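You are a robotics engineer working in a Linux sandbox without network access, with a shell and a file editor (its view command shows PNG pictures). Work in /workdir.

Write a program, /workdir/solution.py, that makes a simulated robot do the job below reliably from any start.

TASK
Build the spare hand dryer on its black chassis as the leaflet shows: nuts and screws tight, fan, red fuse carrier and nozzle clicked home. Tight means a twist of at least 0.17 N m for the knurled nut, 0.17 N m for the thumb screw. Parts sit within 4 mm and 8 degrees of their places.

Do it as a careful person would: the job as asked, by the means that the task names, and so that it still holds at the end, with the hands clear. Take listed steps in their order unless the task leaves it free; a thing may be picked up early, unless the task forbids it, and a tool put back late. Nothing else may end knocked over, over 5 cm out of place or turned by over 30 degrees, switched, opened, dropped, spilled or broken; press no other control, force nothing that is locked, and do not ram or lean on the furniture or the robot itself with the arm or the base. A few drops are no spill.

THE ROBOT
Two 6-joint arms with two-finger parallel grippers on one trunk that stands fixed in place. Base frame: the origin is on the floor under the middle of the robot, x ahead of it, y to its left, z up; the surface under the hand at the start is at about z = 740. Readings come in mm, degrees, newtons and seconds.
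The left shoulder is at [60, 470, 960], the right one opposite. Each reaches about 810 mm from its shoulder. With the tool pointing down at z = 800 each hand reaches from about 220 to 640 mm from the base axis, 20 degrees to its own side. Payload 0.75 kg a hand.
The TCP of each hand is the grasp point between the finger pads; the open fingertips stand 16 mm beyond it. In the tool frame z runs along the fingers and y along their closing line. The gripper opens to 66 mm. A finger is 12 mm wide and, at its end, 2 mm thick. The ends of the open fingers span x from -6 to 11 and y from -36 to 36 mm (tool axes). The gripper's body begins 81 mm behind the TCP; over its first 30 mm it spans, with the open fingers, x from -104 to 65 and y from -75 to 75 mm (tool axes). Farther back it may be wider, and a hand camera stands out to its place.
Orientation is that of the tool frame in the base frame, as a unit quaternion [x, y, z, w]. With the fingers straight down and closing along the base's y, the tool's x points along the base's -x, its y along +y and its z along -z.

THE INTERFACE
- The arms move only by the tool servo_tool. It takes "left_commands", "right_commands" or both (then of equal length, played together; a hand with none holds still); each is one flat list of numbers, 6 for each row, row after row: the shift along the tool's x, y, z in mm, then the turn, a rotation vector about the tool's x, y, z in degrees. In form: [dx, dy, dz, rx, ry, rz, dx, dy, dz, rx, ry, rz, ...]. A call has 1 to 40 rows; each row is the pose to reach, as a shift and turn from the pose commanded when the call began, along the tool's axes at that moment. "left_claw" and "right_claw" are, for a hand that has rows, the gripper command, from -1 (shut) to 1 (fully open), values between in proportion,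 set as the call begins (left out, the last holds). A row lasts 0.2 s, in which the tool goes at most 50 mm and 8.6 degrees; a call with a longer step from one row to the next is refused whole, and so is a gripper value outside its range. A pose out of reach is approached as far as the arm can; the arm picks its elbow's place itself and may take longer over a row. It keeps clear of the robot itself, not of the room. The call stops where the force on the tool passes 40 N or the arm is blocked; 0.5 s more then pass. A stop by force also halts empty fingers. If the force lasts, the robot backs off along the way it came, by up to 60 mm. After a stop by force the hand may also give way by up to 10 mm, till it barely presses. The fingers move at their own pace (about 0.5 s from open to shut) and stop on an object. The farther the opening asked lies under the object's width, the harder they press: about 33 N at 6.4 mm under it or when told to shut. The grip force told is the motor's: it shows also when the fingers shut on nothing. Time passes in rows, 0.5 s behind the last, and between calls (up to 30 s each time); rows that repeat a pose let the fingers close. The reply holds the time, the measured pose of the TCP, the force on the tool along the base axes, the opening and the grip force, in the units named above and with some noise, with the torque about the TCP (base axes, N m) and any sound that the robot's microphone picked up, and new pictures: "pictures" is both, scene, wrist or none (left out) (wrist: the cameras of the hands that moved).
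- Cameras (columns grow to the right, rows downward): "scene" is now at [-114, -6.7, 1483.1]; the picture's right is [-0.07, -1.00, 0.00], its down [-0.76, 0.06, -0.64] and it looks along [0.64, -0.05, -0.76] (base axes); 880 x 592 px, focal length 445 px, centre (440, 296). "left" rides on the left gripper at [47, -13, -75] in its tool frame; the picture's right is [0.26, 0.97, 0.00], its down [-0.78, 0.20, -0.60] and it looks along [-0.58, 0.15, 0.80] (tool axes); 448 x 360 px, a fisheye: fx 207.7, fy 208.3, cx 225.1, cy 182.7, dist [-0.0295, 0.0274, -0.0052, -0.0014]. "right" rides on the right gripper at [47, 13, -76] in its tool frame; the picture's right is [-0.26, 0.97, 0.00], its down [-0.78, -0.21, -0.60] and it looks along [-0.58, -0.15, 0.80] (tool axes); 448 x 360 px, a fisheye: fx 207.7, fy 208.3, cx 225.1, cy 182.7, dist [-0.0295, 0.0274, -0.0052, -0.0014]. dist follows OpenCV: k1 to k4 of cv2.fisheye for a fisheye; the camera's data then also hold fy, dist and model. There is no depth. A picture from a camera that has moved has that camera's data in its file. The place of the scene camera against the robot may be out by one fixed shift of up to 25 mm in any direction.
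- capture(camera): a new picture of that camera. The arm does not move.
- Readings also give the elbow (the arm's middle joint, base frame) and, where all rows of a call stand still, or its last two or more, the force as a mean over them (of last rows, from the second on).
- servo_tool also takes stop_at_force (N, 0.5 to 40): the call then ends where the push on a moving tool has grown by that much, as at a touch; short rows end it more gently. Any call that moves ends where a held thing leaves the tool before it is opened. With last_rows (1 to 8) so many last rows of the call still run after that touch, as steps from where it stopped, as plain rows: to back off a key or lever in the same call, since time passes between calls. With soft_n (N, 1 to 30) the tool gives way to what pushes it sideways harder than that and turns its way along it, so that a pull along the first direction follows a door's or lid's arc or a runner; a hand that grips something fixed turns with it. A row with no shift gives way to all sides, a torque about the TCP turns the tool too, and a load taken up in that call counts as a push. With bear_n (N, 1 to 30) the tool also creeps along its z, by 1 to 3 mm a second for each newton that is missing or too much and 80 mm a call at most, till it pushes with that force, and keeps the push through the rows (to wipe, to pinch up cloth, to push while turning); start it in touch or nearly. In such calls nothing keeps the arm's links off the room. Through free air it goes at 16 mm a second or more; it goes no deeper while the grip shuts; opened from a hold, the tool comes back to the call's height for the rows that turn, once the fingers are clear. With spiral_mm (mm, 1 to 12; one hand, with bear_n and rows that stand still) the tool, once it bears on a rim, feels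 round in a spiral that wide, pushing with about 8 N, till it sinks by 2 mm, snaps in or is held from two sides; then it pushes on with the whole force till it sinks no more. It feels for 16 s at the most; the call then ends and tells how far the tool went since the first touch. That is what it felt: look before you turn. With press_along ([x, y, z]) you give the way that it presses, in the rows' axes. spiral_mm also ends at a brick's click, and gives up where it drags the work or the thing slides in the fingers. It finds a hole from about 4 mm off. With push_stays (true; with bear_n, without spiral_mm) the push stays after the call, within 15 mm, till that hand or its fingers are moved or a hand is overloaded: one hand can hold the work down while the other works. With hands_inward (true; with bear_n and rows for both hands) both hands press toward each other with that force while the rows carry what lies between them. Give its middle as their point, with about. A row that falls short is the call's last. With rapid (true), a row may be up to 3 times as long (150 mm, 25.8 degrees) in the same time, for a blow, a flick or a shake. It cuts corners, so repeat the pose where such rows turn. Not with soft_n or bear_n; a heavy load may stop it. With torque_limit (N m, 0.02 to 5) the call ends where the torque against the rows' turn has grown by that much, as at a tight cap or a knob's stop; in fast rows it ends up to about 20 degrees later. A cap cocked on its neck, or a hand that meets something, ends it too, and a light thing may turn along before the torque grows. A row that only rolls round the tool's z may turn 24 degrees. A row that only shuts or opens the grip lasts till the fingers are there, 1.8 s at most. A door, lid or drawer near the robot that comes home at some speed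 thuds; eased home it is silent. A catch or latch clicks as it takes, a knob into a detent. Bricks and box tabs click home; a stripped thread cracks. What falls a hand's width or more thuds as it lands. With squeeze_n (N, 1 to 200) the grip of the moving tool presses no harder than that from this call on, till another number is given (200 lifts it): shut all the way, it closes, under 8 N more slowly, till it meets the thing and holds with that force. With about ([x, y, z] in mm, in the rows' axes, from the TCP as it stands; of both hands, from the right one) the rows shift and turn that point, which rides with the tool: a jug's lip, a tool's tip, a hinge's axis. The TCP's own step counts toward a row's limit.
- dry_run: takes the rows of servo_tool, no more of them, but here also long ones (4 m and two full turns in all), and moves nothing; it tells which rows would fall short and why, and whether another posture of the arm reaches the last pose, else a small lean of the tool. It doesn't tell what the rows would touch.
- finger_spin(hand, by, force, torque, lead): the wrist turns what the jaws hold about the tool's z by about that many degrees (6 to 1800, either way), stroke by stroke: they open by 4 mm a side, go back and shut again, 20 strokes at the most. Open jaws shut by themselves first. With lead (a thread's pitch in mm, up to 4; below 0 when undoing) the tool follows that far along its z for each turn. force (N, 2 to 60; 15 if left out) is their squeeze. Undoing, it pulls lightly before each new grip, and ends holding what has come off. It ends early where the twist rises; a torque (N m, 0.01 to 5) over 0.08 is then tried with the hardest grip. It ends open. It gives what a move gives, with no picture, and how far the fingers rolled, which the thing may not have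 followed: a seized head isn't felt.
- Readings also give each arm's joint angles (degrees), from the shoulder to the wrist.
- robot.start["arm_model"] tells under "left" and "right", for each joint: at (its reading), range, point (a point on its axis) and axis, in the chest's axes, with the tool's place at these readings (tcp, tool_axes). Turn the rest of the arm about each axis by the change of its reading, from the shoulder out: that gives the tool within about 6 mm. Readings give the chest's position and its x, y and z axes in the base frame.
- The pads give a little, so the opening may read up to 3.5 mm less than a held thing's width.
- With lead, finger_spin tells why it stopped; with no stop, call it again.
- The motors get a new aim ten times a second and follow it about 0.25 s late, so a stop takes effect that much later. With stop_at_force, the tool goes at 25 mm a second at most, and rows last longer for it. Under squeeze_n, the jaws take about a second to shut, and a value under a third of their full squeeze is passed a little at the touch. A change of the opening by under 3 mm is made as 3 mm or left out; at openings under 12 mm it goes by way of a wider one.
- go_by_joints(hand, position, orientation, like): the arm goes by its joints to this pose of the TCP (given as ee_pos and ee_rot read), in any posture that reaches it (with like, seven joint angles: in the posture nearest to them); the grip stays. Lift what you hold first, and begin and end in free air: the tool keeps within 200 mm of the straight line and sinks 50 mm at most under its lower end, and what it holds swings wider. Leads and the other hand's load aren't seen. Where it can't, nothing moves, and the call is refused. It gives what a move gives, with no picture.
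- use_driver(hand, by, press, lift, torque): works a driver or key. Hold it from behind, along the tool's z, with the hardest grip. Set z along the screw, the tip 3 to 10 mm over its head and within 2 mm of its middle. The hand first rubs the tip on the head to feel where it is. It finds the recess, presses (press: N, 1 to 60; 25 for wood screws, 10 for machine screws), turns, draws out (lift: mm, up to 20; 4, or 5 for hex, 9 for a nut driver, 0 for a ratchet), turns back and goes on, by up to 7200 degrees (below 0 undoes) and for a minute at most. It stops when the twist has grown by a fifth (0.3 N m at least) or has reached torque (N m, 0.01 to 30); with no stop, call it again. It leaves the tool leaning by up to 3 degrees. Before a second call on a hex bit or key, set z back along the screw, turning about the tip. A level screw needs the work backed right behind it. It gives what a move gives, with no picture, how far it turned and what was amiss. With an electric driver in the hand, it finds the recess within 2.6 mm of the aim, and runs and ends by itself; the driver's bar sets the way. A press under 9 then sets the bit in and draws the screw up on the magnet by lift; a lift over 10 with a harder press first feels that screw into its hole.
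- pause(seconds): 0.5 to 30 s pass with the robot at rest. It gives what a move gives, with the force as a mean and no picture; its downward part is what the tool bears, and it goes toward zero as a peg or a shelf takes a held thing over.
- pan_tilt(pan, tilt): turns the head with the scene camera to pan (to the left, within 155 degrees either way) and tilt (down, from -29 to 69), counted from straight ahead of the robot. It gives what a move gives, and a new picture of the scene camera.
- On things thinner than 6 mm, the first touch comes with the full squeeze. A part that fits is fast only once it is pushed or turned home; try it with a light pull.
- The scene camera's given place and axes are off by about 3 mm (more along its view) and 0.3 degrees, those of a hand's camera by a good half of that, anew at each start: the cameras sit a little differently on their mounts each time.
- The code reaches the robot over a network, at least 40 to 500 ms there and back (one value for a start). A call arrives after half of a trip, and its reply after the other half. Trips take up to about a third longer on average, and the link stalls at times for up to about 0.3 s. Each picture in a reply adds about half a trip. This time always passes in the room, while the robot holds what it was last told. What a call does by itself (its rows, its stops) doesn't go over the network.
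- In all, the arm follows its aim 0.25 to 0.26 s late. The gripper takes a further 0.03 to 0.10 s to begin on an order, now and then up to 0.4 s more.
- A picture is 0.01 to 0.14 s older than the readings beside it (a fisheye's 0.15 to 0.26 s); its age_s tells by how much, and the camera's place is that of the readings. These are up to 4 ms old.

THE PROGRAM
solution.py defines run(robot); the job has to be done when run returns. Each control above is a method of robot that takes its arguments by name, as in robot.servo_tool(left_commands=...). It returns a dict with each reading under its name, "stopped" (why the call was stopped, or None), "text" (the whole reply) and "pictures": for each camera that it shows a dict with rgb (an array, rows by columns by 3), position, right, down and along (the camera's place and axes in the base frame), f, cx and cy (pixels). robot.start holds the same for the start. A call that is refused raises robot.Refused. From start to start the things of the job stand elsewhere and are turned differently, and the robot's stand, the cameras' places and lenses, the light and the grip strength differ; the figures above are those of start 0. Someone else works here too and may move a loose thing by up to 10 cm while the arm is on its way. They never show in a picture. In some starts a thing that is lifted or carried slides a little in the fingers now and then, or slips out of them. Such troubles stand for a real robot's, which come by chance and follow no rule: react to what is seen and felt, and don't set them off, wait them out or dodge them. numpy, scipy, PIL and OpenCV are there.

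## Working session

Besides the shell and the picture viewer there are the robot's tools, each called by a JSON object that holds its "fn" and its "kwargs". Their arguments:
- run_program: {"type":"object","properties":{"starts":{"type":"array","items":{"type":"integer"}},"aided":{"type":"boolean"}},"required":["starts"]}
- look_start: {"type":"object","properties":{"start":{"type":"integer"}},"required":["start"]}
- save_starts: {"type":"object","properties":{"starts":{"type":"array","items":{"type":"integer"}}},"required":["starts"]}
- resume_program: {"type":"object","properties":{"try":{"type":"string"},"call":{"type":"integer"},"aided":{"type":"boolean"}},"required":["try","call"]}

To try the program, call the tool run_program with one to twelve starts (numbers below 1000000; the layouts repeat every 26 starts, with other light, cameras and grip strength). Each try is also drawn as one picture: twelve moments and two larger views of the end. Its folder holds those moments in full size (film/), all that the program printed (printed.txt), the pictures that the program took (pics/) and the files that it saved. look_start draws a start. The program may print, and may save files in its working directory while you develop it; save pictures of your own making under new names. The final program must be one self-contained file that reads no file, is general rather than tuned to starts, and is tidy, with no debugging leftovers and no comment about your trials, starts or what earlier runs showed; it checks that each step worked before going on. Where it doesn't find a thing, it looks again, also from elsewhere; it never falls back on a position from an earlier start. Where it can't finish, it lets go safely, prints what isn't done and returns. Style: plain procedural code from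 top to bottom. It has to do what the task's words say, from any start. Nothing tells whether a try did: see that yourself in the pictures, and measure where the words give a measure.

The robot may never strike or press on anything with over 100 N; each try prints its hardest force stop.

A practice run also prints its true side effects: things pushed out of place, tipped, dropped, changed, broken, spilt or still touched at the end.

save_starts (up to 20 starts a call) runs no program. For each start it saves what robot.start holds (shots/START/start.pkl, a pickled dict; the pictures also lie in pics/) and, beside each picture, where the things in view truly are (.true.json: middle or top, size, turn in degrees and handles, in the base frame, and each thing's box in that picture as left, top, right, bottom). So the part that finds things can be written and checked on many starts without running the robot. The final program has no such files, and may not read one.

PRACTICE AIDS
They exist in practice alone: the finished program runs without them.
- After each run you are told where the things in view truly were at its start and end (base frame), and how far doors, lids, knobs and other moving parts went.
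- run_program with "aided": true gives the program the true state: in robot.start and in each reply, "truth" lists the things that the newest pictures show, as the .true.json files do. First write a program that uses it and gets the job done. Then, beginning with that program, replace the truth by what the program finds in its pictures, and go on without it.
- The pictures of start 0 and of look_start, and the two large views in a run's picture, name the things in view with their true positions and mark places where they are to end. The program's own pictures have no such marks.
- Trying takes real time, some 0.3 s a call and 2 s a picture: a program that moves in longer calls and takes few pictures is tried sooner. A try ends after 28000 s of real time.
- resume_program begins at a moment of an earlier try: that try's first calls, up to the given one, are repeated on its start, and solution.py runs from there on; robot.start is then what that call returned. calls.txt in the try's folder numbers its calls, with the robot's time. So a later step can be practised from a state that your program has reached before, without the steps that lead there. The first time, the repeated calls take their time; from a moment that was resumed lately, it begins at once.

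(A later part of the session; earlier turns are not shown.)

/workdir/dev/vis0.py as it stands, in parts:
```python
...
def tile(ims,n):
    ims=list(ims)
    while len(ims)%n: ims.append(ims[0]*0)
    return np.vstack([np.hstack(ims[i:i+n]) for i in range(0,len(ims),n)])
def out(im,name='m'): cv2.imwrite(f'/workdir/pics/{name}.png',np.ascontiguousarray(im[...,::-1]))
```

```bash
cd /workdir; ls; ls dev runs; cat dev/base.py; cat dev/vis0.py; cat dev/edge0.py
```

```text
dev
pics
runs
shots
solution.py
start0
dev:
an1.py
an10.py
an11.py
an2.py
an3.py
an3b.py
an4.py
an5.py
an6.py
an7.py
an8.py
an9.py
base.py
ch.pkl
edge0.py
vis0.py

runs:
002_start1
004_start0
005_start0
006_start0
007_start0
008_start0
009_start0
import numpy as np, cv2, pickle
from scipy.spatial.transform import Rotation as Rot
np.set_printoptions(precision=2, suppress=True, linewidth=160)
S = {}
LOG=[]
def setup(robot):
    S['robot']=robot; S['r']=robot.start
    LOG.append(('start',{},robot.start))
def save():
    pickle.dump(LOG,open('log.pkl','wb'))
def call(name, **kw):
    r=getattr(S['robot'],name)(**kw)
    if 'left_ee_pos' in r: S['r']=r
    else: r={**{k:v for k,v in S['r'].items() if k not in ('pictures','truth')},**r}
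    LOG.append((name,kw,r))
    return r
def pose(h):
    r=S['r']; return np.array(r[h+'_ee_pos'],float), Rot.from_quat(r[h+'_ee_rot']).as_matrix()
def rot(ax,a): return Rot.from_euler(ax,a,degrees=True).as_matrix()
def down(yaw=0, pitch=0):
    return rot('z',yaw)@rot('y',-pitch)@np.diag([-1.,1,-1])
SG={'left':-1,'right':1}
def ik(h,p,R):
    s=SG[h]; w=np.array(p)-199.7*R[:,2]-[60,-470*s,960]
    az=np.arctan2(w[1],w[0]); rr=np.hypot(w[0],w[1]); d=np.linalg.norm(w)
    if d>603: return None
    bend=np.arccos((d*d-305.9**2-300**2)/(2*305.9*300))
    el=np.arctan2(w[2],rr)+np.arctan2(300*np.sin(bend),305.9+300*np.cos(bend))
    R2=Rot.from_euler('ZY',[az,bend-el]).as_matrix()
    M=R2.T@np.column_stack([R[:,2],R[:,1],-R[:,0]])
    a,b,c=Rot.from_matrix(M).as_euler('XYX',degrees=True)
    return np.array([s*np.degrees(az),78.77-np.degrees(el),np.degrees(bend)+11.22,s*a,b,s*c])
def step(h,d,w=(0,0,0),hold=0,**kw):
    p0,R0=pose(h); d=R0.T@np.array(d,float); w=R0.T@np.array(w,float)
    n=int(max(1,np.ceil(np.linalg.norm(d)/kw.pop('mm',35)),np.ceil(np.linalg.norm(w)/8)))
    rows=[]
    for i in list(range(1,n+1))+[n]*hold: rows+=list(d*i/n)+list(w*i/n)
    return call('servo_tool',**{h+'_commands':[float(x) for x in rows]},**kw)
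def move(h,p,R,**kw):
    if ik(h,p,R) is None: print('unreachable',h,p); return None
    p0,R0=pose(h)
    r=step(h,np.array(p,float)-p0,Rot.from_matrix(R@R0.T).as_rotvec(degrees=True),**kw)
    if r['stopped']: print('STOP',r['stopped'])
    return r
def err(h,p,R):
    p0,R0=pose(h); return p0-p, Rot.from_matrix(R0@R.T).as_rotvec(degrees=True)
def fk(h,q):
    s=SG[h]; R1=rot('z',s*q[0])@rot('y',q[1]-78.77); R2=R1@rot('y',q[2]-11.22)
    R=R2@rot('x',s*q[3])@rot('y',q[4])@rot('x',s*q[5])
    return np.array([60,-470*s,960])+305.9*R1[:,0]+300*R2[:,0]+199.7*R[:,0], np.column_stack([-R[:,2],R[:,1],R[:,0]])
CM={}
def gbj(h,p,R):
    r=call('go_by_joints',hand=h,position=[float(x) for x in p],orientation=[float(x) for x in Rot.from_matrix(R).as_quat()])
    CM[h]=(np.array(p,float),R); return r
def qrows(h,Q,**kw):
    p0,R0=CM[h]; rows=[]
    for q in Q:
        p,R=fk(h,q); rows+=list(R0.T@(p-p0))+list(Rot.from_matrix(R0.T@R).as_rotvec(degrees=True))
    r=call('servo_tool',**{h+'_commands':[float(x) for x in rows]},**kw); CM[h]=(p,R); return r
def qm(h): return ik(h,*pose(h))
def qc(h): return ik(h,*CM[h])
def jac(h,q):
    p,R=fk(h,q); J=[]
    for i in range(6):
        d=np.zeros(6); d[i]=1e-3; p2,R2=fk(h,q+d)
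        J.append(np.r_[(p2-p)/1000,Rot.from_matrix(R2@R.T).as_rotvec()]/np.radians(1e-3))
    return np.array(J).T
exec(open('/workdir/dev/base.py').read())
def T(R=np.eye(3),p=(0,0,0)):
    M=np.eye(4); M[:3,:3]=R; M[:3,3]=p; return M
inv=np.linalg.inv
def tf(M,P): return np.asarray(P)@M[:3,:3].T+M[:3,3]
def ex(x): return T(Rot.from_rotvec(x[3:],degrees=True).as_matrix(),x[:3])
def lg(M): return np.r_[M[:3,3],Rot.from_matrix(M[:3,:3]).as_rotvec(degrees=True)]
def campose(c):
    R=np.column_stack([c['right'],c['down'],c['along']]); return T(Rot.from_matrix(R).as_matrix(),c['position'])
def toolpose(r,h): return T(Rot.from_quat(r[h+'_ee_rot']).as_matrix(),r[h+'_ee_pos'])
def proj(c,P):
    P=np.asarray(P,float)
    if c.get('model')=='fisheye':
        r=np.hypot(P[...,0],P[...,1])+1e-9; t=np.arctan2(r,P[...,2]); k=c['dist']; t2=t*t
        s=t*(1+t2*(k[0]+t2*(k[1]+t2*(k[2]+t2*k[3]))))/r
        return np.stack([c['f']*s*P[...,0]+c['cx'],c['fy']*s*P[...,1]+c['cy']],-1)-0.5
    return np.stack([c['f']*P[...,0]/P[...,2]+c['cx'],c['f']*P[...,1]/P[...,2]+c['cy']],-1)-0.5
def rays(c,U):
    U=np.asarray(U,float)+0.5
    x=(U[...,0]-c['cx'])/c['f']; y=(U[...,1]-c['cy'])/c.get('fy',c['f'])
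    if c.get('model')=='fisheye':
        td=np.hypot(x,y)+1e-9; t=td.copy(); k=c['dist']
        for _ in range(8): t2=t*t; t=td/(1+t2*(k[0]+t2*(k[1]+t2*(k[2]+t2*k[3]))))
        return np.stack([x/td*np.sin(t),y/td*np.sin(t),np.cos(t)],-1)
    d=np.stack([x,y,np.ones_like(x)],-1); return d/np.linalg.norm(d,axis=-1,keepdims=True)
def sample(im,U):
    U=np.asarray(U,np.float32); sh=U.shape[:-1]; U2=U.reshape(-1,sh[-1],2)
    return cv2.remap(im,U2[...,0],U2[...,1],cv2.INTER_LINEAR,borderMode=cv2.BORDER_REPLICATE).reshape(sh+im.shape[2:])
def ortho(c,C,z,x0,x1,y0,y1,res):
    # top view: up=+x, left=+y ; C camera pose in the frame
    xs=np.arange(x1,x0,-res); ys=np.arange(y1,y0,-res); X,Y=np.meshgrid(xs,ys,indexing='ij')
    U=proj(c,tf(inv(C),np.stack([X,Y,np.full_like(X,z)],-1)))
    return cv2.remap(c['rgb'],U[...,0].astype('f4'),U[...,1].astype('f4'),cv2.INTER_CUBIC),U
def tile(ims,n):
    ims=list(ims)
    while len(ims)%n: ims.append(ims[0]*0)
    return np.vstack([np.hstack(ims[i:i+n]) for i in range(0,len(ims),n)])
def out(im,name='m'): cv2.imwrite(f'/workdir/pics/{name}.png',np.ascontiguousarray(im[...,::-1]))
exec(open('/workdir/dev/vis0.py').read())
def circle(r,n=24,c=(0,0)):
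    a=np.arange(n)*2*np.pi/n; return np.c_[np.cos(a),np.sin(a)]*r*(1+ (1-np.cos(np.pi/n))*0.6)+c
def rect(a,b,r=0,c=(0,0)):
    if r==0: return np.array([[a,b],[-a,b],[-a,-b],[a,-b]])/2+c
    P=[]
    for k,(sx,sy) in enumerate([(1,1),(-1,1),(-1,-1),(1,-1)]):
        for t in np.radians(k*90+np.linspace(0,90,5)): P.append([sx*(a/2-r)+r*np.cos(t),sy*(b/2-r)+r*np.sin(t)])
    return np.array(P)+c
def prism(o,z0,z1,M=np.eye(4),step=3,bottom=True,counts=None):
    """rows: point, tangent, normalA, normalB, sharp"""
    d=np.roll(o,-1,0)-o; l=np.linalg.norm(d,axis=1); t=np.c_[d/l[:,None],0*l]; n=np.c_[t[:,1],-t[:,0],0*l]
    E=[]; up=np.array([0,0,1.])
    for i in range(len(o)):
        k=max(1,int(round(l[i]/step))) if counts is None else counts[i]
        for s in (np.arange(k)+.5)/k:
            E.append([*(o[i]+d[i]*s),z1,*t[i],*up,*n[i],1])
            if bottom: E.append([*(o[i]+d[i]*s),z0,*t[i],*-up,*n[i],1])
        k=max(1,int(round((z1-z0)/step))) if counts is None else counts[-1]
        for s in (np.arange(k)+.5)/k: E.append([*o[i],z0+(z1-z0)*s,*up,*n[i-1],*n[i],n[i]@n[i-1]<.8])
    E=np.array(E,float); E[:,:3]=tf(M,E[:,:3])
    for j in (3,6,9): E[:,j:j+3]=E[:,j:j+3]@M[:3,:3].T
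    N=np.vstack([n,up,-up]); D=np.r_[(n[:,:2]*o).sum(1),z1,-z0]; N=N@M[:3,:3].T
    return E,np.c_[N,D+N@M[:3,3]]
def mark(o,z,counts):
    d=np.roll(o,-1,0)-o; l=np.linalg.norm(d,axis=1); E=[]
    for i in range(len(o)):
        for s in (np.arange(counts[i])+.5)/counts[i]: E.append([*(o[i]+d[i]*s),z,*d[i]/l[i],0,0,0,1,0,0,1,2])
    return np.array(E,float)
def hidden(P,eye,hulls):
    V=P-eye; L=np.linalg.norm(V,axis=1); bad=np.zeros(len(P),bool)
    for H in hulls:
        a=V@H[:,:3].T; b=H[:,3]-0.15-H[:,:3]@eye
        with np.errstate(all='ignore'): t=b/a
        t0=np.where(a<0,t,0).max(1); t1=np.where(a>0,t,1-0.3/L[:,None]).min(1)
        bad|=t0<t1
    return bad
def visible(E,eye,hulls):
    V=eye-E[:,:3]; fa=(V*E[:,6:9]).sum(1)>0; fb=(V*E[:,9:12]).sum(1)>0
    ok=np.where(E[:,12]>0,fa|fb,fa!=fb); i=np.nonzero(ok)[0]
    return i[~hidden(E[i,:3],eye,hulls)]
```

```bash
cd /workdir; cat dev/an3b.py; cat dev/an11.py; cat solution.py | tail -80
```

```text
exec(open('/workdir/dev/edge0.py').read())
from scipy.optimize import least_squares
L=pickle.load(open('runs/005_start0/log.pkl','rb'))
caps=[(k['camera'],r) for n,k,r in L if n=='capture']
CH=T(p=[520,-70,749])
fm={}
for h in ('left','right'):
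    m=np.percentile([r['pictures'][h]['rgb'].max(2) for hh,r in caps if hh==h],80,axis=0)<50
    m=cv2.morphologyEx(m.astype('u1'),cv2.MORPH_CLOSE,np.ones((41,41),'u1'))
    fm[h]=cv2.dilate(m,np.ones((11,11),'u1'))
par=dict(H=14,rc=10,hx=-33,hy=0,ha=23,hb=73,sx=-76,sy=0,sa=17,sb=63,fx=-31,fy=-65.5,fa=61,fb=19,ux=-67,uy=60,ua=17,ub=31,cx=-13,cy=61,cr=13.5,tx=43,ty=58,tr=3,th=40,px=88,py=73,pr=6,ph=92)
def model(p):
    parts=[prism(rect(200,170,p['rc']),0,p['H'],counts=([1]*4+[24])*4+[2])]
    for s in (1,-1):
        parts.append(prism(circle(p['tr'],c=(p['tx'],s*p['ty'])),p['H'],p['th'],bottom=False,counts=[1]*24+[6]))
        parts.append(prism(circle(p['pr'],c=(s*p['px'],s*p['py'])),p['H'],p['ph'],bottom=False,counts=[1]*24+[16]))
    E=[x[0] for x in parts]
    for k in 'hsfu': E.append(mark(rect(p[k+'a'],p[k+'b'],c=(p[k+'x'],p[k+'y'])),p['H'],[max(4,int(par0[k+a]/4)) for a in 'abab']))
    E.append(mark(circle(p['cr'],c=(p['cx'],p['cy'])),p['H'],[1]*24))
    return np.vstack(E),[x[1] for x in parts]
par0=dict(par); par.update(H=12,hx=-32,ha=22,hb=72,sa=16,sb=62,fx=-28,fy=-66,fa=60,fb=18,ux=-68,ua=16,ub=30,cx=-14,cy=62,cr=13,tx=48,tr=2.5,px=85,py=70,ph=90)
def measure(c,h,M,E,hulls,R):
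    i=visible(E,inv(M)[:3,3],hulls); P=tf(M,E[i,:3]); U=proj(c,P); t=proj(c,P+E[i,3:6]@M[:3,:3].T*.3)-U
    n=np.c_[t[:,1],-t[:,0]]/np.linalg.norm(t,axis=1)[:,None]; tt=np.c_[-n[:,1],n[:,0]]
    ok=(U[:,0]>3)&(U[:,0]<444)&(U[:,1]>3)&(U[:,1]<356)&(sample(fm[h],U[None])[0]==0)
    i,U,n,tt=i[ok],U[ok],n[ok],tt[ok]
    s=np.arange(-R-1,R+1.01,.5); g=c['rgb'].astype('f4').mean(2)
    pr=sum(sample(g,U[:,None]+n[:,None]*s[:,None]+tt[:,None]*k) for k in (-1.5,0,1.5))/3
    G=(pr[:,2:]-pr[:,:-2])/(pr[:,2:]+pr[:,:-2]+40); s=s[1:-1]
    Pm=E[i,:3]; eye=inv(M)[:3,3]
    o=np.where(E[i,12:13]==2,np.c_[E[i,4],-E[i,3],0*i],E[i,9:12]); sg=np.sign(((proj(c,tf(M,Pm+.3*o))-U)*n).sum(1))
    base=(E[i,12]<2)&(Pm[:,2]<12.6)&(np.maximum(abs(Pm[:,0])-90,abs(Pm[:,1])-78)>0)
    crease=base&(((eye-Pm)*E[i,6:9]).sum(1)>0)&(((eye-Pm)*E[i,9:12]).sum(1)>0)
    sg=np.where(crease,-sg,sg)
    G=np.where(((E[i,12]==2)|base)[:,None],np.maximum(G*sg[:,None],0),abs(G))
    pk=(G[:,1:-1]>=G[:,:-2])&(G[:,1:-1]>G[:,2:])
    k=(pk*np.minimum(G[:,1:-1],.08)*np.exp(-(s[1:-1]/R)**2)).argmax(1)+1; a=np.arange(len(k))
    off=s[k]+.25*(G[a,k-1]-G[a,k+1])/(G[a,k-1]-2*G[a,k]+G[a,k+1]-1e-9)
    ok=(G[a,k]>.025)&pk[a,k-1]
    return i[ok],(U+n*off[:,None])[ok],n[ok]
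def fit(c,h,M,E,hulls,Rs):
    for R in Rs:
        i,U,n=measure(c,h,M,E,hulls,R)
        f=lambda x:((proj(c,tf(M@ex(x),E[i,:3]))-U)*n).sum(1)
        o=least_squares(f,np.zeros(6),loss='cauchy',f_scale=max(.4,R/6),diff_step=None); M=M@ex(o.x)
    return M,(abs(o.fun)<.7).sum(),len(i)
E,hulls=model(par)
Ms=[]
for h,r in caps:
    c=r['pictures'][h]; M0=inv(campose(c))@CH
    best=None
    Ms.append(fit(c,h,pickle.load(open('dev/ch.pkl','rb'))[1][len(Ms)],E,hulls,[5,4,3])[0])
keys=list(par)
for it in range(5):
    E,hulls=model(par)
    Ms=[fit(r['pictures'][h],h,M,E,hulls,[3,2])[0] for (h,r),M in zip(caps,Ms)]
    obs=[measure(r['pictures'][h],h,M,E,hulls,3 if it<2 else 2) for (h,r),M in zip(caps,Ms)]
    for gn in range(4):
        E=model(par)[0]; dE=[(model({**par,k:par[k]+.01})[0][:,:3]) for k in keys]
        A=np.eye(len(keys))*.01; b=np.zeros(len(keys)); keep=[]
        for (h,r),M,(i,U,n) in zip(caps,Ms,obs):
            c=r['pictures'][h]; f=lambda M,P:((proj(c,tf(M,P[i]))-U)*n).sum(1)
            e=f(M,E[:,:3]); w=1/np.sqrt(1+(e/.5)**2)
            Jp=np.array([(f(M,d)-e)/.01 for d in dE]).T*w[:,None]; Jm=np.array([(f(M@ex(np.eye(6)[k]*.01),E[:,:3])-e)/.01 for k in range(6)]).T*w[:,None]
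            Q=np.linalg.pinv(Jm); Jr=Jp-Jm@(Q@Jp); A+=Jr.T@Jr; b+=Jr.T@(e*w); keep.append((Q,Jp,e*w))
        d=-np.linalg.solve(A,b); par={k:par[k]+x for k,x in zip(keys,d)}
        Ms=[M@ex(-Q@(e+Jp@d)) for M,(Q,Jp,e) in zip(Ms,keep)]
    print('\n',{k:round(float(v),2) for k,v in par.items()},np.median(np.abs(np.concatenate([k[2] for k in keep]))))
pickle.dump((par,Ms),open('dev/ch.pkl','wb'))
st=[];
for (h,r),M in zip(caps,Ms):
    c=r['pictures'][h]; im,U=ortho(c,inv(M),par['H'],-110,110,-95,95,.25); im=im.astype('f4'); im[sample(fm[h],U)>0]=np.nan
    if inv(M)[2,3]>150: st.append(im/np.nanmedian(im)*70)
E,hulls=model(par); ims=[]
for j in (0,6,24,30):
    h,r=caps[j]; c=r['pictures'][h]; M=Ms[j]; im=cv2.resize(c['rgb'],None,fx=2,fy=2,interpolation=cv2.INTER_CUBIC)
    for u in proj(c,tf(M,E[visible(E,inv(M)[:3,3],hulls),:3])): cv2.circle(im,tuple(((u+.5)*2).astype(int)),0,(255,0,0),-1)
    ims.append(im[20:460,200:700])
out(np.hstack([np.nan_to_num(np.nanmedian(st,0)*1.5).clip(0,255).astype('u1'),tile(ims,2)]))
exec(open('/workdir/dev/edge0.py').read())
from scipy.optimize import least_squares
L=pickle.load(open('runs/005_start0/log.pkl','rb'))
caps=[(k['camera'],r) for n,k,r in L if n=='capture']
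par,Ms=pickle.load(open('dev/ch.pkl','rb')); CH=T(p=[520,-70,749])
def fkT(h,q):
    p,R=fk(h,q); return T(R,p)
def qread(r,h):
    q=np.array(r[h+'_joint angles'])[[0,1,3,4,5,6]]
    J=jac(h,q)[:3]*np.radians(1)*1000
    return q+np.linalg.pinv(J)@(np.array(r[h+'_ee_pos'])-fk(h,q)[0])
for h in ('right','left'):
    D=[(qread(r,h),inv(toolpose(r,h))@campose(r['pictures'][h]),CH@inv(M),r) for (hh,r),M in zip(caps,Ms) if hh==h]
    print('fk check',np.std([np.array(d[3][h+'_ee_pos'])-fk(h,np.array(d[3][h+'_joint angles'])[[0,1,3,4,5,6]])[0] for d in D],0),np.mean([np.array(d[3][h+'_ee_pos'])-fk(h,np.array(d[3][h+'_joint angles'])[[0,1,3,4,5,6]])[0] for d in D],0))
    Xs=np.array([lg(inv(D[0][1])@d[1]) for d in D]); print('X spread',Xs.std(0)); X=D[0][1]@ex(Xs.mean(0))
    dq=np.sign(np.diff([D[0][0]]+[d[0] for d in D],axis=0))
    for mode in ('off','off+cam','off+cam+base','+flex','+lash'):
        def res(x,raw=False):
            o=[]
            for (q,_,C,r),s in zip(D,dq):
                J=jac(h,q); g=-J[2]; 
                qq=q+x[:6]+(x[15:21]*g if mode in('+flex','+lash') else 0)+(x[21:27]*s if mode=='+lash' else 0)
                P=fkT(h,qq)@X@ex(x[6:12]*(mode!='off')); P[:3,3]+=x[12:15]*(mode not in('off','off+cam'))
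                F=inv(C)@CH; e=lg(inv(F)@inv(P)@CH)   # chassis error in its own frame
                o.append(e)
            o=np.array(o)
            if raw: return o
            return np.r_[(o/[.5,.5,1,.3,.3,.15]).ravel(),x[:6]/3,x[6:12]/[2,2,2,.3,.3,.3],x[12:15]/5,x[15:21]/3,x[21:]/.3]
        o=least_squares(res,np.zeros(27)); e=res(o.x,True)
        print(h,mode,'rms',e.std(0),'x',o.x[:{'off':6,'off+cam':12,'off+cam+base':15,'+flex':21,'+lash':27}[mode]])
import numpy as np, cv2, pickle
from scipy.spatial.transform import Rotation as Rot
np.set_printoptions(precision=2, suppress=True, linewidth=160)
S = {}
LOG=[]
def setup(robot):
    S['robot']=robot; S['r']=robot.start
    LOG.append(('start',{},robot.start))
def save():
    pickle.dump(LOG,open('log.pkl','wb'))
def call(name, **kw):
    r=getattr(S['robot'],name)(**kw)
    if 'left_ee_pos' in r: S['r']=r
    else: r={**{k:v for k,v in S['r'].items() if k not in ('pictures','truth')},**r}
    LOG.append((name,kw,r))
    return r
def pose(h):
    r=S['r']; return np.array(r[h+'_ee_pos'],float), Rot.from_quat(r[h+'_ee_rot']).as_matrix()
def rot(ax,a): return Rot.from_euler(ax,a,degrees=True).as_matrix()
def down(yaw=0, pitch=0):
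    return rot('z',yaw)@rot('y',-pitch)@np.diag([-1.,1,-1])
SG={'left':-1,'right':1}
def ik(h,p,R):
    s=SG[h]; w=np.array(p)-199.7*R[:,2]-[60,-470*s,960]
    az=np.arctan2(w[1],w[0]); rr=np.hypot(w[0],w[1]); d=np.linalg.norm(w)
    if d>603: return None
    bend=np.arccos((d*d-305.9**2-300**2)/(2*305.9*300))
    el=np.arctan2(w[2],rr)+np.arctan2(300*np.sin(bend),305.9+300*np.cos(bend))
    R2=Rot.from_euler('ZY',[az,bend-el]).as_matrix()
    M=R2.T@np.column_stack([R[:,2],R[:,1],-R[:,0]])
    a,b,c=Rot.from_matrix(M).as_euler('XYX',degrees=True)
    return np.array([s*np.degrees(az),78.77-np.degrees(el),np.degrees(bend)+11.22,s*a,b,s*c])
def step(h,d,w=(0,0,0),hold=0,**kw):
    p0,R0=pose(h); d=R0.T@np.array(d,float); w=R0.T@np.array(w,float)
    n=int(max(1,np.ceil(np.linalg.norm(d)/kw.pop('mm',35)),np.ceil(np.linalg.norm(w)/8)))
    rows=[]
    for i in list(range(1,n+1))+[n]*hold: rows+=list(d*i/n)+list(w*i/n)
    return call('servo_tool',**{h+'_commands':[float(x) for x in rows]},**kw)
def move(h,p,R,**kw):
    if ik(h,p,R) is None: print('unreachable',h,p); return None
    p0,R0=pose(h)
    r=step(h,np.array(p,float)-p0,Rot.from_matrix(R@R0.T).as_rotvec(degrees=True),**kw)
    if r['stopped']: print('STOP',r['stopped'])
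    return r
def err(h,p,R):
    p0,R0=pose(h); return p0-p, Rot.from_matrix(R0@R.T).as_rotvec(degrees=True)
def fk(h,q):
    s=SG[h]; R1=rot('z',s*q[0])@rot('y',q[1]-78.77); R2=R1@rot('y',q[2]-11.22)
    R=R2@rot('x',s*q[3])@rot('y',q[4])@rot('x',s*q[5])
    return np.array([60,-470*s,960])+305.9*R1[:,0]+300*R2[:,0]+199.7*R[:,0], np.column_stack([-R[:,2],R[:,1],R[:,0]])
CM={}
def gbj(h,p,R):
    r=call('go_by_joints',hand=h,position=[float(x) for x in p],orientation=[float(x) for x in Rot.from_matrix(R).as_quat()])
    CM[h]=(np.array(p,float),R); return r
def qrows(h,Q,**kw):
    p0,R0=CM[h]; rows=[]
    for q in Q:
        p,R=fk(h,q); rows+=list(R0.T@(p-p0))+list(Rot.from_matrix(R0.T@R).as_rotvec(degrees=True))
    r=call('servo_tool',**{h+'_commands':[float(x) for x in rows]},**kw); CM[h]=(p,R); return r
def qm(h): return ik(h,*pose(h))
def qc(h): return ik(h,*CM[h])
def run(robot):
    setup(robot)
    move('left',[300,380,1050],down(0))
    h='right'
    call('pan_tilt',pan=0,tilt=25)
    # tool held across the scene camera's view
    for yaw,pit,roll in [(90,60,0),(90,60,90),(90,60,-90),(90,60,170)]:
        R=down(yaw,pit)@rot('z',roll); p=np.array([230,60,1200])
        print(ik(h,p,R)); gbj(h,p,R); call('capture',camera='scene')
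    gbj(h,[330,-60,1000],down(0))
    for yaw in (0,90,170,-60):
        gbj(h,[330,-60,1000],down(yaw)); 
        gbj('left',[330,100,1060],down(-70,55)); call('capture',camera='left')
        gbj('left',[330,250,1060],down(-70,55))
    save()
```

```bash
cd /workdir; ls runs/* | head -100; ls shots/0 shots/0/pics; cat shots/0/pics/000_scene.true.json | head -c 6000
```

```text
runs/002_start1:
pics

runs/004_start0:
calls.txt
film
film.png
pics
printed.txt
solution.py

runs/005_start0:
calls.txt
film
film.png
log.pkl
pics
printed.txt
solution.py

runs/006_start0:
calls.txt
film
film.png
log.pkl
pics
printed.txt
solution.py

runs/007_start0:
calls.txt
film
film.png
log.pkl
pics
printed.txt
solution.py

runs/008_start0:
calls.txt
film
film.png
pics
printed.txt
solution.py

runs/009_start0:
calls.txt
film
film.png
log.pkl
pics
printed.txt
solution.py
shots/0:
pics
start.pkl

shots/0/pics:
000_left.json
000_left.png
000_left.true.json
000_right.json
000_right.png
000_right.true.json
000_scene.json
000_scene.png
000_scene.true.json
{"time_s": 0.0, "things": [{"name": "motor", "centre": [508.0, 186.0, 774.0], "size": [140.0, 44.0, 50.0], "yaw": -6.0, "tilt": 0, "foot_top_z": [749.0, 799.0], "box": [315, 282, 341, 333]}, {"name": "dryer cover", "centre": [547.0, -397.0, 802.0], "size": [179.0, 209.0, 107.0], "yaw": -13.0, "tilt": 0, "foot_top_z": [749.0, 856.0], "box": [542, 221, 655, 316]}, {"name": "heater cassette", "centre": [395.0, 118.0, 777.0], "size": [70.0, 20.0, 56.0], "yaw": -90.0, "tilt": 0, "foot_top_z": [749.0, 805.0], "box": [335, 327, 375, 354]}, {"name": "sensor board", "centre": [463.0, 356.0, 746.0], "size": [60.0, 14.0, 55.0], "yaw": 15.0, "tilt": 94, "foot_top_z": [737.0, 755.0], "box": [230, 313, 259, 344]}, {"name": "air filter", "centre": [317.0, 250.0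, 777.0], "size": [16.0, 58.0, 56.0], "yaw": -29.0, "tilt": 0, "foot_top_z": [749.0, 805.0], "box": [261, 363, 300, 397]}, {"name": "capacitor", "centre": [500.0, 246.0, 775.0], "size": [24.0, 24.0, 52.0], "yaw": -152.0, "tilt": 0, "foot_top_z": [749.0, 801.0], "box": [288, 292, 305, 315]}, {"name": "motor mount", "centre": [328.0, -167.0, 755.0], "size": [20.0, 20.0, 12.0], "yaw": -133.0, "tilt": 0, "foot_top_z": [749.0, 761.0], "box": [499, 362, 510, 374]}, {"name": "motor mount", "centre": [337.0, 8.0, 755.0], "size": [20.0, 20.0, 12.0], "yaw": 116.0, "tilt": 0, "foot_top_z": [749.0, 761.0], "box": [408, 363, 419, 375]}, {"name": "fan wheel", "centre": [575.0, 94.0, 758.0], "size": [56.0, 56.0, 19.0], "yaw": 167.0, "tilt": 0, "foot_top_z": [749.0, 768.0], "box": [359, 267, 385, 291]}, {"name": "fuse carrier", "centre": [646.0, 109.0, 756.0], "size": [28.0, 14.0, 28.0], "yaw": 141.0, "tilt": 90, "foot_top_z": [749.0, 763.0], "box": [358, 250, 375, 265]}, {"name": "nozzle", "centre": [360.0, -375.0, 762.0], "size": [54.0, 54.0, 26.0], "yaw": -90.0, "tilt": 0, "foot_top_z": [749.0, 775.0], "box": [591, 331, 623, 361]}, {"name": "knurled nut", "centre": [627.0, 201.0, 756.0], "size": [23.0, 23.0, 14.0], "yaw": -52.0, "tilt": 0, "foot_top_z": [749.0, 763.0], "box": [320, 260, 332, 271]}, {"name": "thumb screw", "centre": [348.0, -59.0, 760.0], "size": [24.0, 24.0, 23.0], "yaw": -27.0, "tilt": 0, "foot_top_z": [749.0, 772.0], "box": [442, 352, 455, 366]}, {"name": "knurled nut", "centre": [497.0, 47.0, 756.0], "size": [23.0, 23.0, 14.0], "yaw": -100.0, "tilt": 0, "foot_top_z": [749.0, 763.0], "box": [387, 299, 399, 311]}, {"name": "thumb screw", "centre": [360.0, -283.0, 764.0], "size": [24.0, 24.0, 23.0], "yaw": 90.0, "tilt": 0, "foot_top_z": [753.0, 776.0], "box": [555, 339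, 569, 353]}, {"name": "grey work board", "centre": [485.0, -70.0, 751.0], "size": [780.0, 340.0, 23.0], "yaw": -90.0, "tilt": 0, "foot_top_z": [740.0, 763.0], "box": [248, 249, 652, 393]}]}
```

View /workdir/start0/pics/000_scene.png

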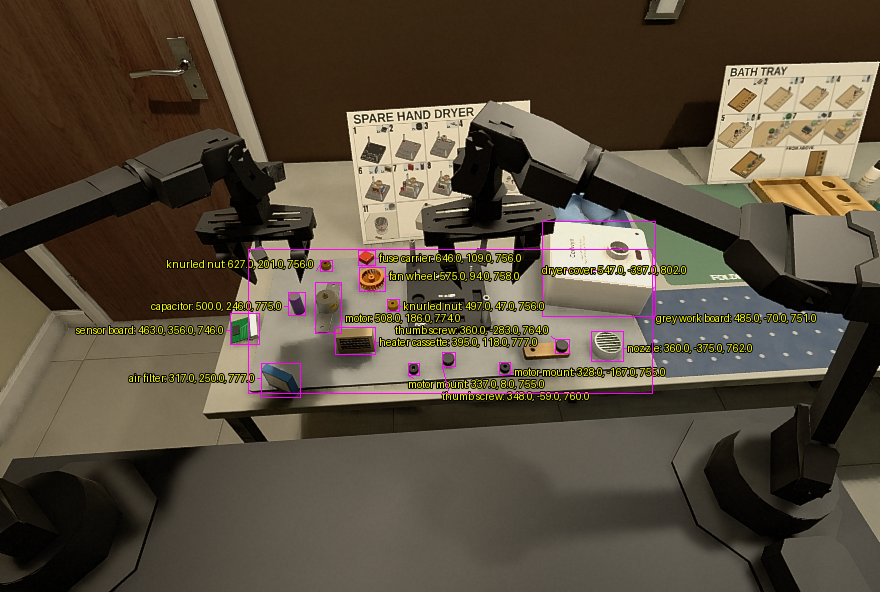

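```bash
cd /workdir; ls runs/007_start0/pics | grep png | tr '\n' ' '; cat runs/007_start0/solution.py | tail -40; tail -30 runs/009_start0/solution.py | head -5; cat runs/008_start0/solution.py | tail -20
```

```text
000_left.png 000_right.png 000_scene.png 004_right.png 006_right.png 008_right.png 011_right.png 020_scene.png 026_right.png 029_right.png 036_right.png 040_right.png 046_right.png 050_right.png 056_right.png 060_right.png 067_left.png 073_left.png 080_left.png 084_left.png 087_left.png 091_left.png 097_left.png 101_left.png 107_left.png 110_left.png 116_left.png 120_left.png     r=call('go_by_joints',hand=h,position=[float(x) for x in p],orientation=[float(x) for x in Rot.from_matrix(R).as_quat()])
    CM[h]=(np.array(p,float),R); return r
def qrows(h,Q,**kw):
    p0,R0=CM[h]; rows=[]
    for q in Q:
        p,R=fk(h,q); rows+=list(R0.T@(p-p0))+list(Rot.from_matrix(R0.T@R).as_rotvec(degrees=True))
    r=call('servo_tool',**{h+'_commands':[float(x) for x in rows]},**kw); CM[h]=(p,R); return r
def qm(h): return ik(h,*pose(h))
def qc(h): return ik(h,*CM[h])
def look(h,tgt,yaw,pit,dist,c=1):
    R=down(yaw,pit); al=R@np.array([-.50,-.1*SG[h],.86]); p=np.array(tgt)-al*dist-R@np.array([47,13*SG[h],-75])
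    if ik(h,p,R) is None: print('no',tgt,yaw,pit); return
    p0=pose(h)[0]
    if np.linalg.norm(p-p0)>60:
        move(h,[p0[0],p0[1],max(p0[2],870)],pose(h)[1]); move(h,[p[0],p[1],max(p[2],870)],R)
    move(h,p,R,hold=1); move(h,p,R,hold=1)
    call('capture',camera=h)
def run(robot):
    setup(robot)
    move('left',[300,380,1050],down(0))
    h='right'
    # leaflet
    for y,z in [(-150,930),(-150,850),(-230,930),(-230,860)]:
        for x in range(720,600,-10):
            R=down(20,50)
            if ik(h,[x,y,z],R) is not None: break
        move(h,[x,y,z],R,hold=1); call('capture',camera=h)
    move(h,[400,-200,930],down(0))
    move(h,[434,-175,900],down(0),right_claw=-1); move(h,[434,-175,810],down(0)); 
    r=step(h,[0,45,0],stop_at_force=15,mm=3); print(r['text'].split('\n')[0], r['stopped'],pose(h)[0],r['right_wrist_force'])
    step(h,[0,-25,0]); step(h,[0,0,100],right_claw=1)
    call('capture',camera='scene')
    for tgt in [(328,-167,755),(348,-59,760),(360,-283,764),(360,-375,762)]:
        for yaw,pit in [(0,-20),(60,20)]: look(h,np.array(tgt)+[0,0,10],yaw,pit,125)
    move(h,[300,-380,1050],down(0))
    h='left'
    for tgt in [(497,47,756),(575,94,758),(646,109,756),(508,186,774),(500,246,775),(395,118,777),(317,250,777),(463,356,746)]:
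        for yaw,pit in [(-10,-10),(-80,25)]: look(h,tgt,yaw,pit,150 if tgt[2]>770 else 125)
    move(h,[300,380,1050],down(0))
    save()
def fk(h,q):
    s=SG[h]; R1=rot('z',s*q[0])@rot('y',q[1]-78.77); R2=R1@rot('y',q[2]-11.22)
    R=R2@rot('x',s*q[3])@rot('y',q[4])@rot('x',s*q[5])
    return np.array([60,-470*s,960])+305.9*R1[:,0]+300*R2[:,0]+199.7*R[:,0], np.column_stack([-R[:,2],R[:,1],R[:,0]])
CM={}
    for q in Q:
        p,R=fk(h,q); rows+=list(R0.T@(p-p0))+list(Rot.from_matrix(R0.T@R).as_rotvec(degrees=True))
    r=call('servo_tool',**{h+'_commands':[float(x) for x in rows]},**kw); CM[h]=(p,R); return r
def qm(h): return ik(h,*pose(h))
def qc(h): return ik(h,*CM[h])
def run(robot):
    setup(robot)
    move('left',[300,380,1050],down(0))
    h='right'
    call('pan_tilt',pan=0,tilt=25)
    # tool held across the scene camera's view
    for yaw,pit,roll in [(90,60,0),(90,60,90),(90,60,-90),(90,60,170),(45,30,0),(45,30,160)]:
        R=down(yaw,pit)@rot('z',roll); p=np.array([230,60,1200])
        print(ik(h,p,R)); gbj(h,p,R); call('capture',camera='scene')
    gbj(h,[330,-60,1000],down(0))
    for yaw in (0,90,170,-90):
        gbj(h,[330,-60,1000],down(yaw)); 
        gbj('left',[330,110,1060],down(-90,55)); call('capture',camera='left')
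        gbj('left',[330,250,1060],down(-90,55))
    save()
```

```bash
cd /workdir; cat > /tmp/a.py <<'E'
exec(open('/workdir/dev/vis0.py').read())
f=lambda n:cv2.imread(f'runs/007_start0/pics/{n}.png')[...,::-1]
out(tile([cv2.resize(f(n),None,fx=2,fy=2,interpolation=cv2.INTER_CUBIC)[:520] for n in ['004_right','006_right','008_right','011_right']],2),'m')
out(tile([cv2.resize(f(n)[60:260,110:360],None,fx=1.8,fy=1.8,interpolation=cv2.INTER_CUBIC) for n in ['026_right','029_right','036_right','040_right','046_right','050_right','056_right','060_right','067_left','073_left','080_left','084_left','087_left','091_left','097_left','101_left','107_left','110_left','116_left','120_left']],4),'m2')
E
python3 /tmp/a.py
```

```text
(no output)
```

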